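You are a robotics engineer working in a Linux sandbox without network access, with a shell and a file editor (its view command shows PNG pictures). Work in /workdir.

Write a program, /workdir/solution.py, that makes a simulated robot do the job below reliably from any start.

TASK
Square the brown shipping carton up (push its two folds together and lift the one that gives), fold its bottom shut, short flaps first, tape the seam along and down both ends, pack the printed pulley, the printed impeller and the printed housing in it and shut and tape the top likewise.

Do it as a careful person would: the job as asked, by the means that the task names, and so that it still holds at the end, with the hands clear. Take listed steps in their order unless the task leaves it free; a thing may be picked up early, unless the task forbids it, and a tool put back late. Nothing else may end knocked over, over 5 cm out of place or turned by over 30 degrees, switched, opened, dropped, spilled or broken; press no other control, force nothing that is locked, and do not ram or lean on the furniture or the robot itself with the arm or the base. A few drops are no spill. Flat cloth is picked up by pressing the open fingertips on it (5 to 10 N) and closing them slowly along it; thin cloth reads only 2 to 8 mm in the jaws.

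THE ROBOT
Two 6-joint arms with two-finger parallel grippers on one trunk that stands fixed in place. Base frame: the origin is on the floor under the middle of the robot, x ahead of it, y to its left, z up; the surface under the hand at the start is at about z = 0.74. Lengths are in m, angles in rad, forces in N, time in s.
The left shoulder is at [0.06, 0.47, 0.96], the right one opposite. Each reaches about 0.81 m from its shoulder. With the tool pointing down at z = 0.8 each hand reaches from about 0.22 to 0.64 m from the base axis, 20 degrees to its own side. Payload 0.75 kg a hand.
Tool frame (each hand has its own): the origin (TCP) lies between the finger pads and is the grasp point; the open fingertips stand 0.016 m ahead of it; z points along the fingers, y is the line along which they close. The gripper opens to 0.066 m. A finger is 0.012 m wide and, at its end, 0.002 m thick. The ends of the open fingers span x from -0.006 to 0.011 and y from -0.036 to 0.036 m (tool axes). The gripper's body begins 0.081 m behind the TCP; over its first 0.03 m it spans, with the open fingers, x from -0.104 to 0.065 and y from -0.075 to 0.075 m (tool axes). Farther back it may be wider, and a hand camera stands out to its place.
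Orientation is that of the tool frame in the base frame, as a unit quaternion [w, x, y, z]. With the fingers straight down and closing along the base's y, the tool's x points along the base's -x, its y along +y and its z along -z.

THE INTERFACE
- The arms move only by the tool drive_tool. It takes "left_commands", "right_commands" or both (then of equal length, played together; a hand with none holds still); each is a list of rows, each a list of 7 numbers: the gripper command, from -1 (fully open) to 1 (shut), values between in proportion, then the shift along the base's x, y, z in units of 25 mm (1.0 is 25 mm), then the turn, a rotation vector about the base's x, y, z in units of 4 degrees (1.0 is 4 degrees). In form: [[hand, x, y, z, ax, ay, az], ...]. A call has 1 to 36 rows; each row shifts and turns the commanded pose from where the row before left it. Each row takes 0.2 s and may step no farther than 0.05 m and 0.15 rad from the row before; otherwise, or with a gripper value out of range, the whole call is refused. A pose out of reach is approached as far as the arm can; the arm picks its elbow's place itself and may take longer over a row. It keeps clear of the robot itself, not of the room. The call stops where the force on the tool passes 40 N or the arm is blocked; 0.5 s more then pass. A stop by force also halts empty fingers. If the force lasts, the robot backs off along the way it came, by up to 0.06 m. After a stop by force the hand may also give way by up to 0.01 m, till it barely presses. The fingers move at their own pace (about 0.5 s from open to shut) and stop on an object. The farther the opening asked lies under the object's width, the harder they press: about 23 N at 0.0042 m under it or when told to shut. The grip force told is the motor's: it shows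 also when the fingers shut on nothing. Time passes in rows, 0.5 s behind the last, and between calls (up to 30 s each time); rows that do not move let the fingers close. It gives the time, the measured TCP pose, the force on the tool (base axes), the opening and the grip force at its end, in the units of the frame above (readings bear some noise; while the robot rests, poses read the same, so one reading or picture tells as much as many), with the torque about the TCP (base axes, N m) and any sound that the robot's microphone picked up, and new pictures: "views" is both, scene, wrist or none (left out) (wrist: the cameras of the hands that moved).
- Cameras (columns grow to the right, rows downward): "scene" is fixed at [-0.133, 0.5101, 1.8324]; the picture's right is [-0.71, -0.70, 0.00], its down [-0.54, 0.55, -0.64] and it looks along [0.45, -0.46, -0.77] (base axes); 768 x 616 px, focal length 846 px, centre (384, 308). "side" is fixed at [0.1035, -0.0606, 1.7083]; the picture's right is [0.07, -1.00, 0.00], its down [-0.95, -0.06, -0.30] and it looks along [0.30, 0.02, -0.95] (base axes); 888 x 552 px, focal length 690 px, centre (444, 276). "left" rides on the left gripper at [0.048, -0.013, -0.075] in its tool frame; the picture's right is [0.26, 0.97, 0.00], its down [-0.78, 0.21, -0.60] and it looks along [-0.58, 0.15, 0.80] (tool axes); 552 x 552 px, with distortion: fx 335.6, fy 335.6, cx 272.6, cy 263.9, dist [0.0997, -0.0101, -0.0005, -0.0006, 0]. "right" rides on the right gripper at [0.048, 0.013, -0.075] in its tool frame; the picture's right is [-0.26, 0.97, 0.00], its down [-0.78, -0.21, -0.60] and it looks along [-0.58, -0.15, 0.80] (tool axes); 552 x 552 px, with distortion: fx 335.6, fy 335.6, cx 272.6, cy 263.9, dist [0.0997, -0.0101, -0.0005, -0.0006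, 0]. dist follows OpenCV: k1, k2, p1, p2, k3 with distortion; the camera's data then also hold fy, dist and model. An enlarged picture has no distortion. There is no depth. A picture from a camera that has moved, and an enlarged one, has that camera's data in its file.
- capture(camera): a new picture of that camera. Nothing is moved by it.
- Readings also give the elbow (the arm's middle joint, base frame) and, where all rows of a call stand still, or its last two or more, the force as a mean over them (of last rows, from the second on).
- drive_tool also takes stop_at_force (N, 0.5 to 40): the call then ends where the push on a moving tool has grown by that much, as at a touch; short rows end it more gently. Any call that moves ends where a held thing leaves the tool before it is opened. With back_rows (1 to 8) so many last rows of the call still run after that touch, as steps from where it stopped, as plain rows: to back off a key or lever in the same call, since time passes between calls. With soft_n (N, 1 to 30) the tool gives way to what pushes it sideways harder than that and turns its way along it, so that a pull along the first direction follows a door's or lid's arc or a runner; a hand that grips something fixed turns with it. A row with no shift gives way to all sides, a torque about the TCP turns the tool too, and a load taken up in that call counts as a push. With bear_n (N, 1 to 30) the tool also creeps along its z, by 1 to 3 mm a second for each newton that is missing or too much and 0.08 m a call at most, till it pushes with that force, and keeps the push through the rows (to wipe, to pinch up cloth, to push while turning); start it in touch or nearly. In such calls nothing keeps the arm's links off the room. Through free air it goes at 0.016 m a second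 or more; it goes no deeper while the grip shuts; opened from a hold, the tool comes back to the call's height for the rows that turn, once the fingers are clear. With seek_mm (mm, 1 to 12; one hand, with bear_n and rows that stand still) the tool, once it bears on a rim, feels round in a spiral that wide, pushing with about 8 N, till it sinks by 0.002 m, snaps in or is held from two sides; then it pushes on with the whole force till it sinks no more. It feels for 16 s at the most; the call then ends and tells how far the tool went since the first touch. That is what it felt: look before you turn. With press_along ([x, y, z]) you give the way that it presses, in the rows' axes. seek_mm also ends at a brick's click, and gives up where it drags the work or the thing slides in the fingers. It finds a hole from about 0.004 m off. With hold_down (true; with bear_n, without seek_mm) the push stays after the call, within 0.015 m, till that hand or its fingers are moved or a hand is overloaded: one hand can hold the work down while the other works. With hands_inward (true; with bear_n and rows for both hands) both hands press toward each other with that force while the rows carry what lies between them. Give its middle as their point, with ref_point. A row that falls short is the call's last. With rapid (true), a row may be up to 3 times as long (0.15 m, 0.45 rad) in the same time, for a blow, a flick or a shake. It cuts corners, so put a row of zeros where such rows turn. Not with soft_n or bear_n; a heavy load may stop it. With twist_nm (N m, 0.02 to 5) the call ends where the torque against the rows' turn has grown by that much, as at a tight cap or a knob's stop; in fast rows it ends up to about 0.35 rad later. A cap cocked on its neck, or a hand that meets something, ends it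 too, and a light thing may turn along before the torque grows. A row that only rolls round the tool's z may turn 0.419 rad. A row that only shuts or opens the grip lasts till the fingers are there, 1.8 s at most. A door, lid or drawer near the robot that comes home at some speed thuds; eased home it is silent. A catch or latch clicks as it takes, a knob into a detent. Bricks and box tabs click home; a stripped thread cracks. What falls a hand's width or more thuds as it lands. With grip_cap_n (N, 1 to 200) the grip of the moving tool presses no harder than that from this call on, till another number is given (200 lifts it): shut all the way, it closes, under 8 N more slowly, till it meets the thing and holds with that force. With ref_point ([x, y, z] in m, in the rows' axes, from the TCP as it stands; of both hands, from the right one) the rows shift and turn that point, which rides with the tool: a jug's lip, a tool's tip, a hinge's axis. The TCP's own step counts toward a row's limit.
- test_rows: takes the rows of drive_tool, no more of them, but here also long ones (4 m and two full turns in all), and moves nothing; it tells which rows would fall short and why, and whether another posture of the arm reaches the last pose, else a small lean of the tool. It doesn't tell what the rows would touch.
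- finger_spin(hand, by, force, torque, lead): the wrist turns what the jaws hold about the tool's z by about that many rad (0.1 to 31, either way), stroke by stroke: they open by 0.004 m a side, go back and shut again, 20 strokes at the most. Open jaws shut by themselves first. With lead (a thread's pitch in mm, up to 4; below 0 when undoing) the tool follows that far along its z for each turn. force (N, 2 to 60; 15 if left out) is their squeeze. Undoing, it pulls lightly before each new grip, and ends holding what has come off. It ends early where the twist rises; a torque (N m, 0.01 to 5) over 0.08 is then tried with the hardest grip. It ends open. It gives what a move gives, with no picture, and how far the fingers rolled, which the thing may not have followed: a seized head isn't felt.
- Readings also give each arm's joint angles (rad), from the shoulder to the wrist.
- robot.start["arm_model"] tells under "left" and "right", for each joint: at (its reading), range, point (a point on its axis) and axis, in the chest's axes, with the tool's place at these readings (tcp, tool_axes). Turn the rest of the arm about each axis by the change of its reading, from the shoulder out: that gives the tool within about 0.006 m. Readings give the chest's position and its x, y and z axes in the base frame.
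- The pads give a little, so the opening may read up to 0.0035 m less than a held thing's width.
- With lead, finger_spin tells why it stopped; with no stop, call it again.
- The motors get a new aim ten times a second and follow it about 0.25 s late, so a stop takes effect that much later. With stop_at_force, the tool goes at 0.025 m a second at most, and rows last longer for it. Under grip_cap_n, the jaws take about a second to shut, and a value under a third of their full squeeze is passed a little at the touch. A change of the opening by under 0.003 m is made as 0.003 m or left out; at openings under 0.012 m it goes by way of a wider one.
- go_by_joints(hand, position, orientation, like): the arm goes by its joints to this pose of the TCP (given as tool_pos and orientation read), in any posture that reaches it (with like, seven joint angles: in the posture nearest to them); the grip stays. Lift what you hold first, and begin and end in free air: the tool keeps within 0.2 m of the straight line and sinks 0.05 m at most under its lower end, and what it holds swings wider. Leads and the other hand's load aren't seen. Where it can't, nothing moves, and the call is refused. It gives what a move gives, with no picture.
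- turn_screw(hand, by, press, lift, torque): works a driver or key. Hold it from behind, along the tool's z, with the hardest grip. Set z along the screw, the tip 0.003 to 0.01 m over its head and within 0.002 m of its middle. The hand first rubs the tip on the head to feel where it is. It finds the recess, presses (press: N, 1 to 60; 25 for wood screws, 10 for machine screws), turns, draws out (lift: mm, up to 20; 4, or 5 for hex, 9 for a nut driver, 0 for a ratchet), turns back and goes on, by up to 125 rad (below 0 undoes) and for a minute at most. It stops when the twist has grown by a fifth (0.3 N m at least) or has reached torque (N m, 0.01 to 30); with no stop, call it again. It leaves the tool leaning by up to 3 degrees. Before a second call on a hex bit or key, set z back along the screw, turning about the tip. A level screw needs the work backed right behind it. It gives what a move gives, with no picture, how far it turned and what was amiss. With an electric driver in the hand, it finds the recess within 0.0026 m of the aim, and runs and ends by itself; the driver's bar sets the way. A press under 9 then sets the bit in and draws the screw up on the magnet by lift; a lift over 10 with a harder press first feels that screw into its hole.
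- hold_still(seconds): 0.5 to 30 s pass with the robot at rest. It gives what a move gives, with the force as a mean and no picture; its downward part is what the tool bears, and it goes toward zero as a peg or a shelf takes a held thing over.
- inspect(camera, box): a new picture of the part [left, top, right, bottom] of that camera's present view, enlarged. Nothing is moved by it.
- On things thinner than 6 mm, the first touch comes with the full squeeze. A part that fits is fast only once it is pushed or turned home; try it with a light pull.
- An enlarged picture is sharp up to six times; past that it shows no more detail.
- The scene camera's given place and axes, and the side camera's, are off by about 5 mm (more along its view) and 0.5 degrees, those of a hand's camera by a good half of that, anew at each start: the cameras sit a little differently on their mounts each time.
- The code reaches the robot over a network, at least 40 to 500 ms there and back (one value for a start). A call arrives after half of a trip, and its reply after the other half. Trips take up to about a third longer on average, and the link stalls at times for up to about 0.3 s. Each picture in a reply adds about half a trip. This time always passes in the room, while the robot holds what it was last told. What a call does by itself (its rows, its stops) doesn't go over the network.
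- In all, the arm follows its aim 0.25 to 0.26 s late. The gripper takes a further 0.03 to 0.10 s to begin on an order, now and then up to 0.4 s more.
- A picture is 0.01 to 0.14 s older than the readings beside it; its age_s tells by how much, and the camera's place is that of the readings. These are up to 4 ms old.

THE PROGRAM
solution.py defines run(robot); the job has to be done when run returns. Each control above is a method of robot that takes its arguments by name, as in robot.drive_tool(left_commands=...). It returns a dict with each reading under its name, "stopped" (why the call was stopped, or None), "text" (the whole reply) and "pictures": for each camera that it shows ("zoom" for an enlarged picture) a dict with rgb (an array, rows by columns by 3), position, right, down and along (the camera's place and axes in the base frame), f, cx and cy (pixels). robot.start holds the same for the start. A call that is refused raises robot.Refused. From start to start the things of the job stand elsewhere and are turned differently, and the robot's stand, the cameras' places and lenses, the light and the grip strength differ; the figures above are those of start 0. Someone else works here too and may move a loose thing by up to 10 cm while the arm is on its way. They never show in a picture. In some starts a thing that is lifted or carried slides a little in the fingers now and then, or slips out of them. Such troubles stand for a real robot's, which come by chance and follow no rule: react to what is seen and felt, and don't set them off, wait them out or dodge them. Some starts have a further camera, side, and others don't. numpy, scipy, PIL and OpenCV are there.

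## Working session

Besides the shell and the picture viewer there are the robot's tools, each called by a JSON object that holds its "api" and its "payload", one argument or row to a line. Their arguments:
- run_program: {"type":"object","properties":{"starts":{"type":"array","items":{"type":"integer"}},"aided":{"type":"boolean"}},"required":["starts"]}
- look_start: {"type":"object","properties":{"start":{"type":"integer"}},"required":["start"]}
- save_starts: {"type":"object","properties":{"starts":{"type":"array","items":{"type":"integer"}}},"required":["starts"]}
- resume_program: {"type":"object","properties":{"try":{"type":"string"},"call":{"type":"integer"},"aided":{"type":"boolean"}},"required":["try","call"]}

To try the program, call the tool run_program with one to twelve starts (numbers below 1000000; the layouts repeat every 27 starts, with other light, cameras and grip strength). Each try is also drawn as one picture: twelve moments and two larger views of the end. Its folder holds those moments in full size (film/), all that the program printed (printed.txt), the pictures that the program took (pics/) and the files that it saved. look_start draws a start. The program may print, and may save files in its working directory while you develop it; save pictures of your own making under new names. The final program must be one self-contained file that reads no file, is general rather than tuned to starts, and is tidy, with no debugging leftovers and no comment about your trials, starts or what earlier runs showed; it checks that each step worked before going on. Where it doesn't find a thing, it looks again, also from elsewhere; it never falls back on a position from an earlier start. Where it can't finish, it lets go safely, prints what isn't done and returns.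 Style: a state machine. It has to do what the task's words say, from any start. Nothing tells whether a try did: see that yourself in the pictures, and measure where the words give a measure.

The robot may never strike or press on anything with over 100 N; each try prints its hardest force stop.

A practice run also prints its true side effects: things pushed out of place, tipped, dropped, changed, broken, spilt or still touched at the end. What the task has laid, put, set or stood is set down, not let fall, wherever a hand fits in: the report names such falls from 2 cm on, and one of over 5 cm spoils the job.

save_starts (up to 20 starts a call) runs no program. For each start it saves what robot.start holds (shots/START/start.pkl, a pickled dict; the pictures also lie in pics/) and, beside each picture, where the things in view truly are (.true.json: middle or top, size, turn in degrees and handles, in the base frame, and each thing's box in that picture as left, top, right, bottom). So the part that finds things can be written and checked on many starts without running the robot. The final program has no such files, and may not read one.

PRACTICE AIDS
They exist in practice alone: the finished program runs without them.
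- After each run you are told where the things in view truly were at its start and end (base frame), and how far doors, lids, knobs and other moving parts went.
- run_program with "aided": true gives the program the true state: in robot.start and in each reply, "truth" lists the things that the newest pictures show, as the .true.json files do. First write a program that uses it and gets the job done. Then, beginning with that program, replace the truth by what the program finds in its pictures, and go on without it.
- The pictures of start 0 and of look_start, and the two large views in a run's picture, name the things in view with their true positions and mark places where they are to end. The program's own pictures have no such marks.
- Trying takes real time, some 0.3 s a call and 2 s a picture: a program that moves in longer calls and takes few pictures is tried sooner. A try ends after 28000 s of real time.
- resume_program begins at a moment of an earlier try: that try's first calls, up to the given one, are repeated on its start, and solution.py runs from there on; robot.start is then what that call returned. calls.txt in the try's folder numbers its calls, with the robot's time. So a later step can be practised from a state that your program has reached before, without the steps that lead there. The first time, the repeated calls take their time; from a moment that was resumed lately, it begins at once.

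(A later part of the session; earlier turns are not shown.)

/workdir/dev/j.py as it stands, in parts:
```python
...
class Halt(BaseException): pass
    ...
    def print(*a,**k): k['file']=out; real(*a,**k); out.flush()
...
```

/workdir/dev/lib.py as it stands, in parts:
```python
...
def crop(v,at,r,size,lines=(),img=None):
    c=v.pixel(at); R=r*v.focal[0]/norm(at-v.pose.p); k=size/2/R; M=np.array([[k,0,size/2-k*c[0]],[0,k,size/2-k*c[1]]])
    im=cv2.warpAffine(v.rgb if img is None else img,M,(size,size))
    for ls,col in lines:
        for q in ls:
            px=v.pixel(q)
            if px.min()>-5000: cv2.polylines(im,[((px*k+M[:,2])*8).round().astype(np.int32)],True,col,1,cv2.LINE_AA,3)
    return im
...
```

View /tmp/ends87.png

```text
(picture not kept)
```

View /tmp/inside.png

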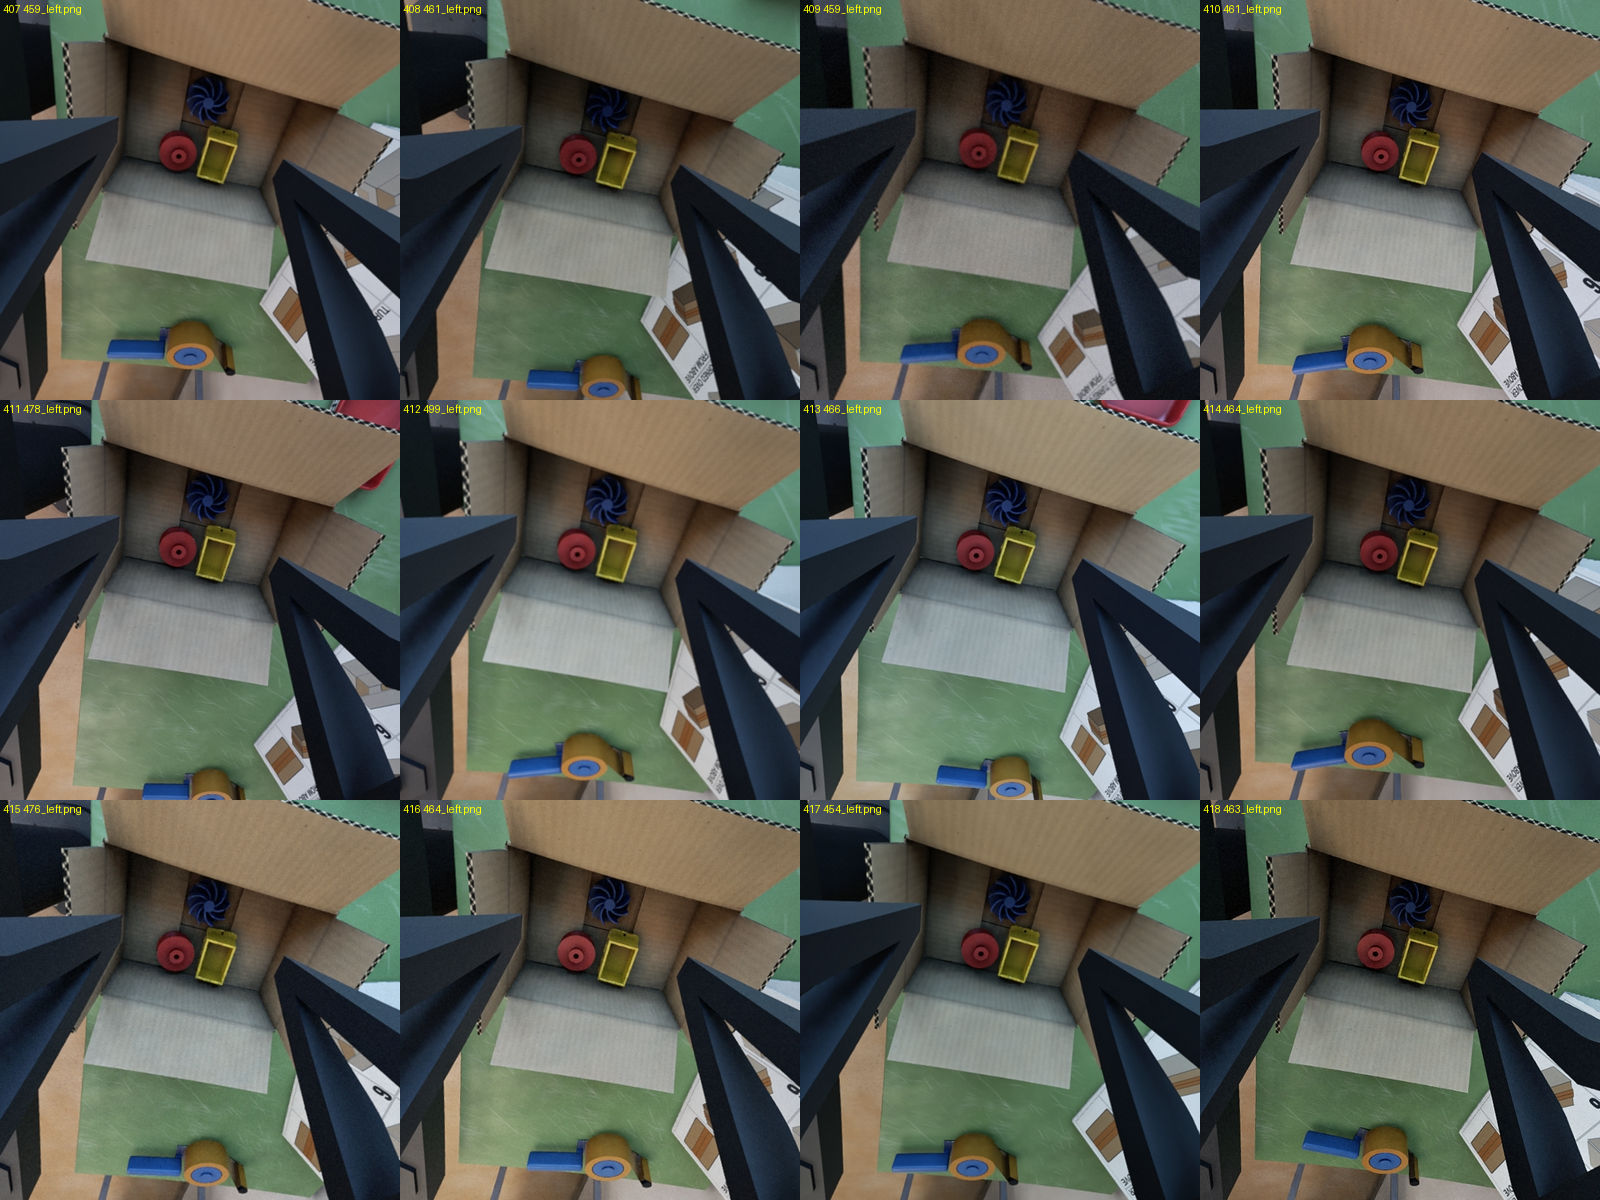

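```bash
cd /workdir && grep -n "open(\|pickle\|truth\|imwrite\|imread\|RESUME\|TODO\|debug" solution.py; grep -n "^import\|^from\|print(" solution.py; grep -in "#.*\(start [0-9]\|trial\|earlier\|runs\? [0-9]\)" solution.py; awk 'length>120' solution.py | wc -l; head -14 solution.py; ls runs/087_start413/film; python - <<'E'
import glob
from PIL import Image,ImageDraw
ds=sorted(glob.glob('/workdir/runs/08[67]_*'))
print(Image.open(ds[0]+'/film.png').size)
W=Image.new('RGB',(2000,1500))
for i,d in enumerate(ds):
    im=Image.open(d+'/film.png').convert('RGB'); w,h=im.size
    im=im.crop((0,int(h*.56),w,h)); im.thumbnail((666,375),Image.LANCZOS); ImageDraw.Draw(im).text((3,20),d[-3:],fill=(255,255,0)); W.paste(im,(666*(i%3),375*(i//3)))
W.save('/tmp/o.png')
E
```

```text
1:import contextlib
2:import itertools
3:import math
4:import time
5:from collections import Counter
7:import cv2
8:import numpy as np
9:from scipy.optimize import least_squares
10:from scipy.spatial.distance import cdist
11:from scipy.spatial.transform import Rotation
1217:                print("%s: %s" % (state, trouble))
1259:        print("The carton is packed and taped shut.")
1270:            print("Letting go: %s" % trouble)
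1276:        print("Stuck at %s. Not done: %s." % (state, ", ".join(step for step, done in steps.items() if not done)))
0
import contextlib
import itertools
import math
import time
from collections import Counter

import cv2
import numpy as np
from scipy.optimize import least_squares
from scipy.spatial.distance import cdist
from scipy.spatial.transform import Rotation

# ---------------------------------------------------------------- geometry

00_0s.png
01_90s.png
02_169s.png
03_271s.png
04_420s.png
05_525s.png
06_633s.png
07_718s.png
08_782s.png
09_844s.png
10_953s.png
11_1013s.png
(1280, 1000)
```

View /tmp/o.png

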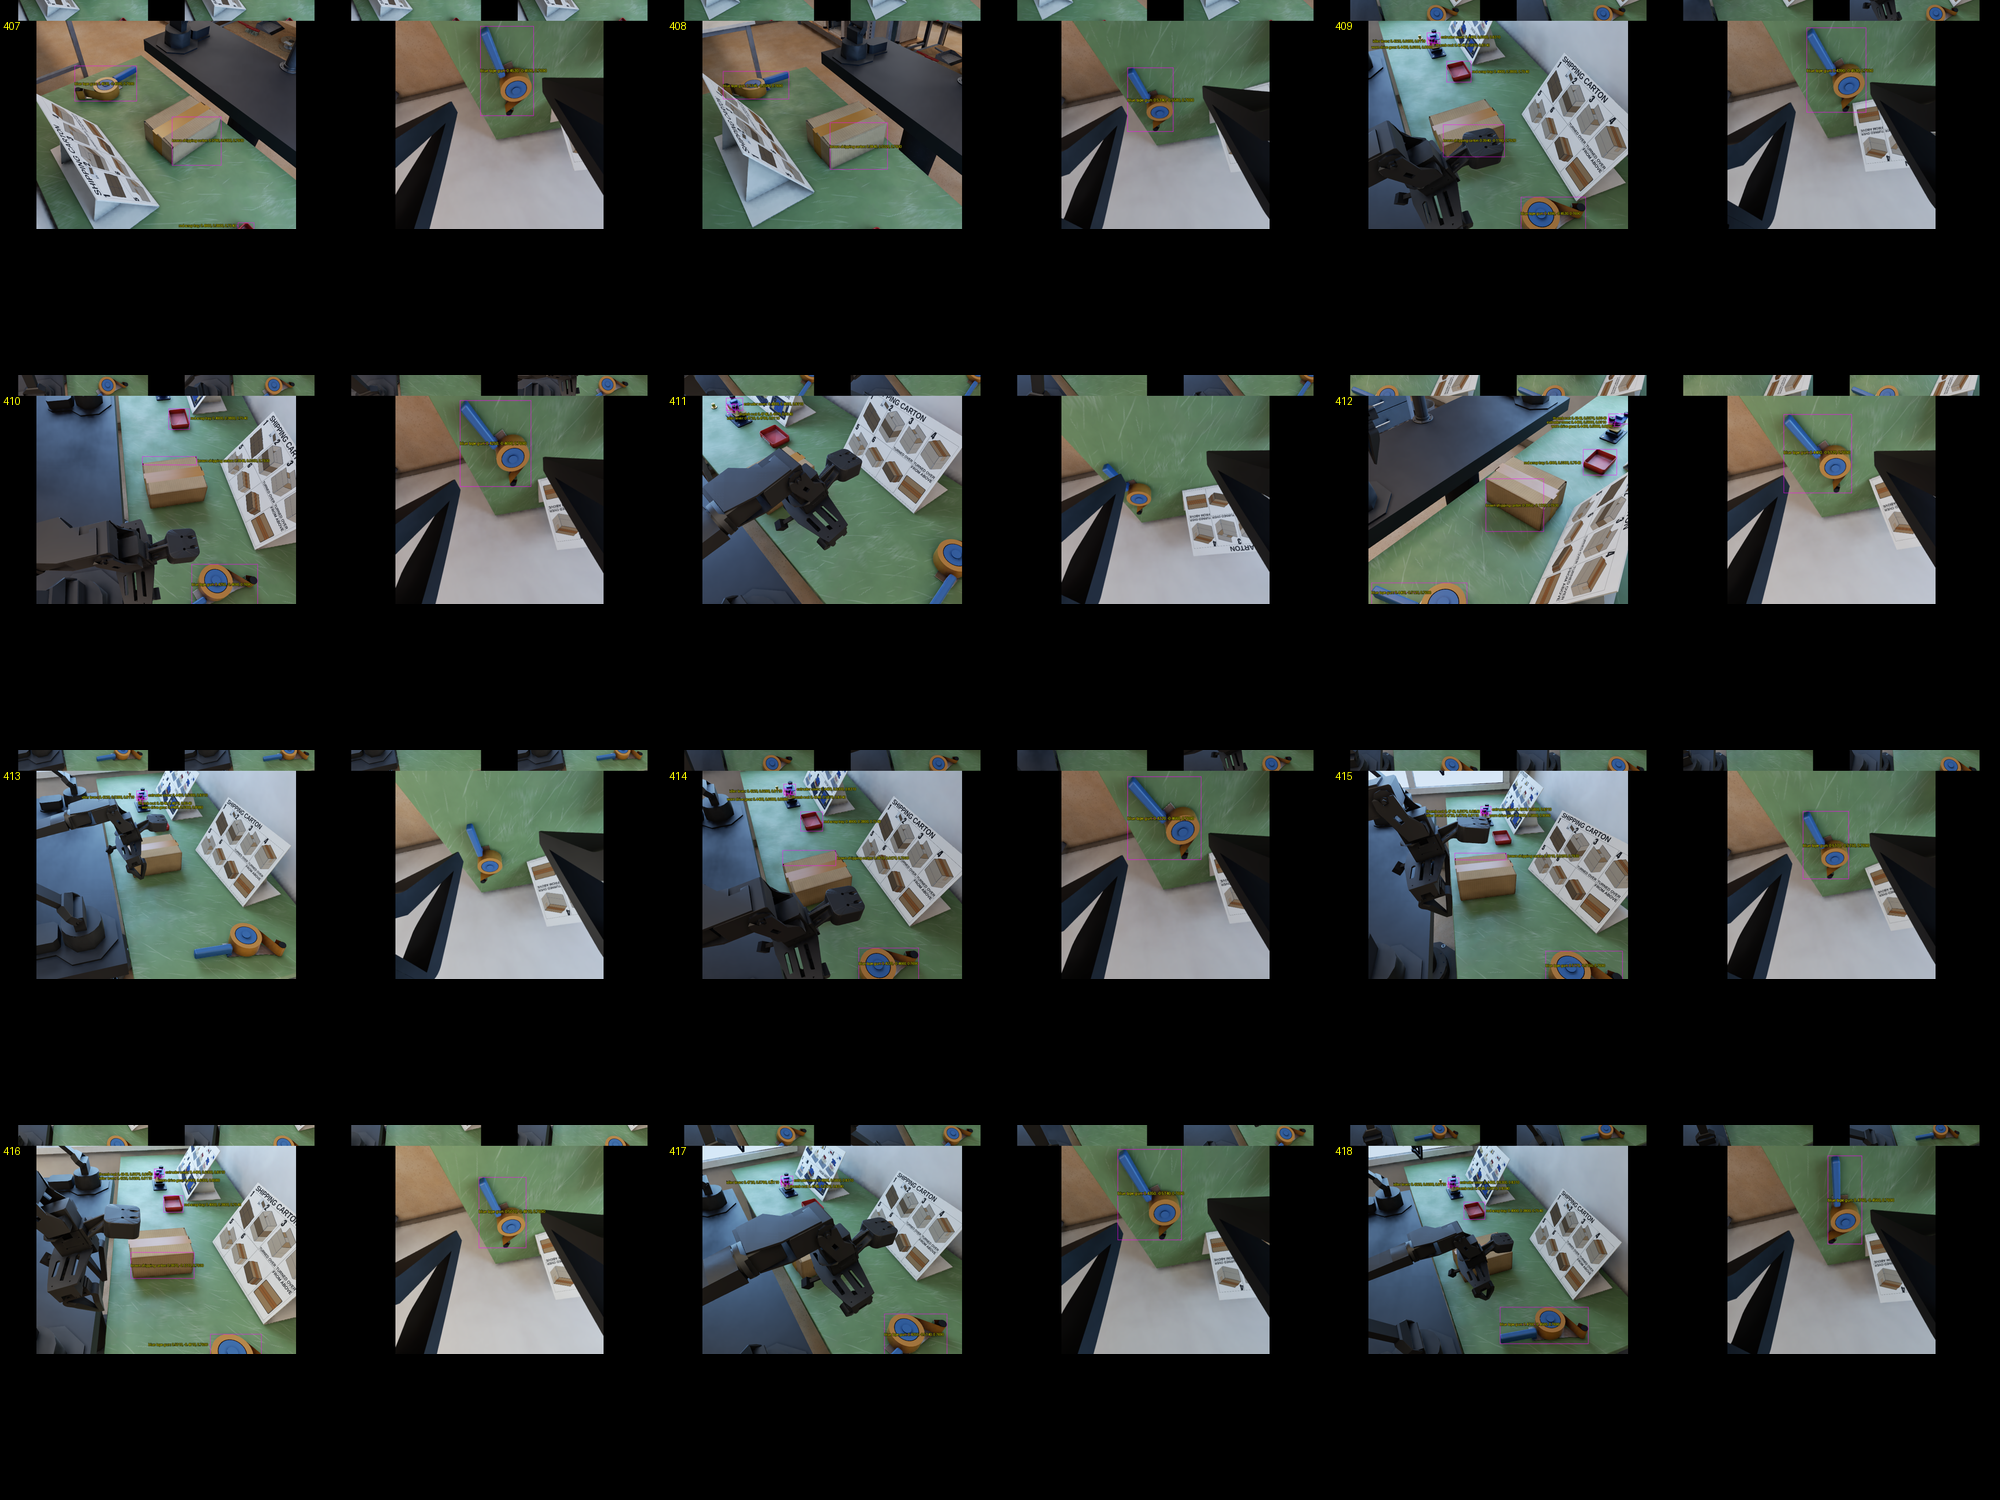

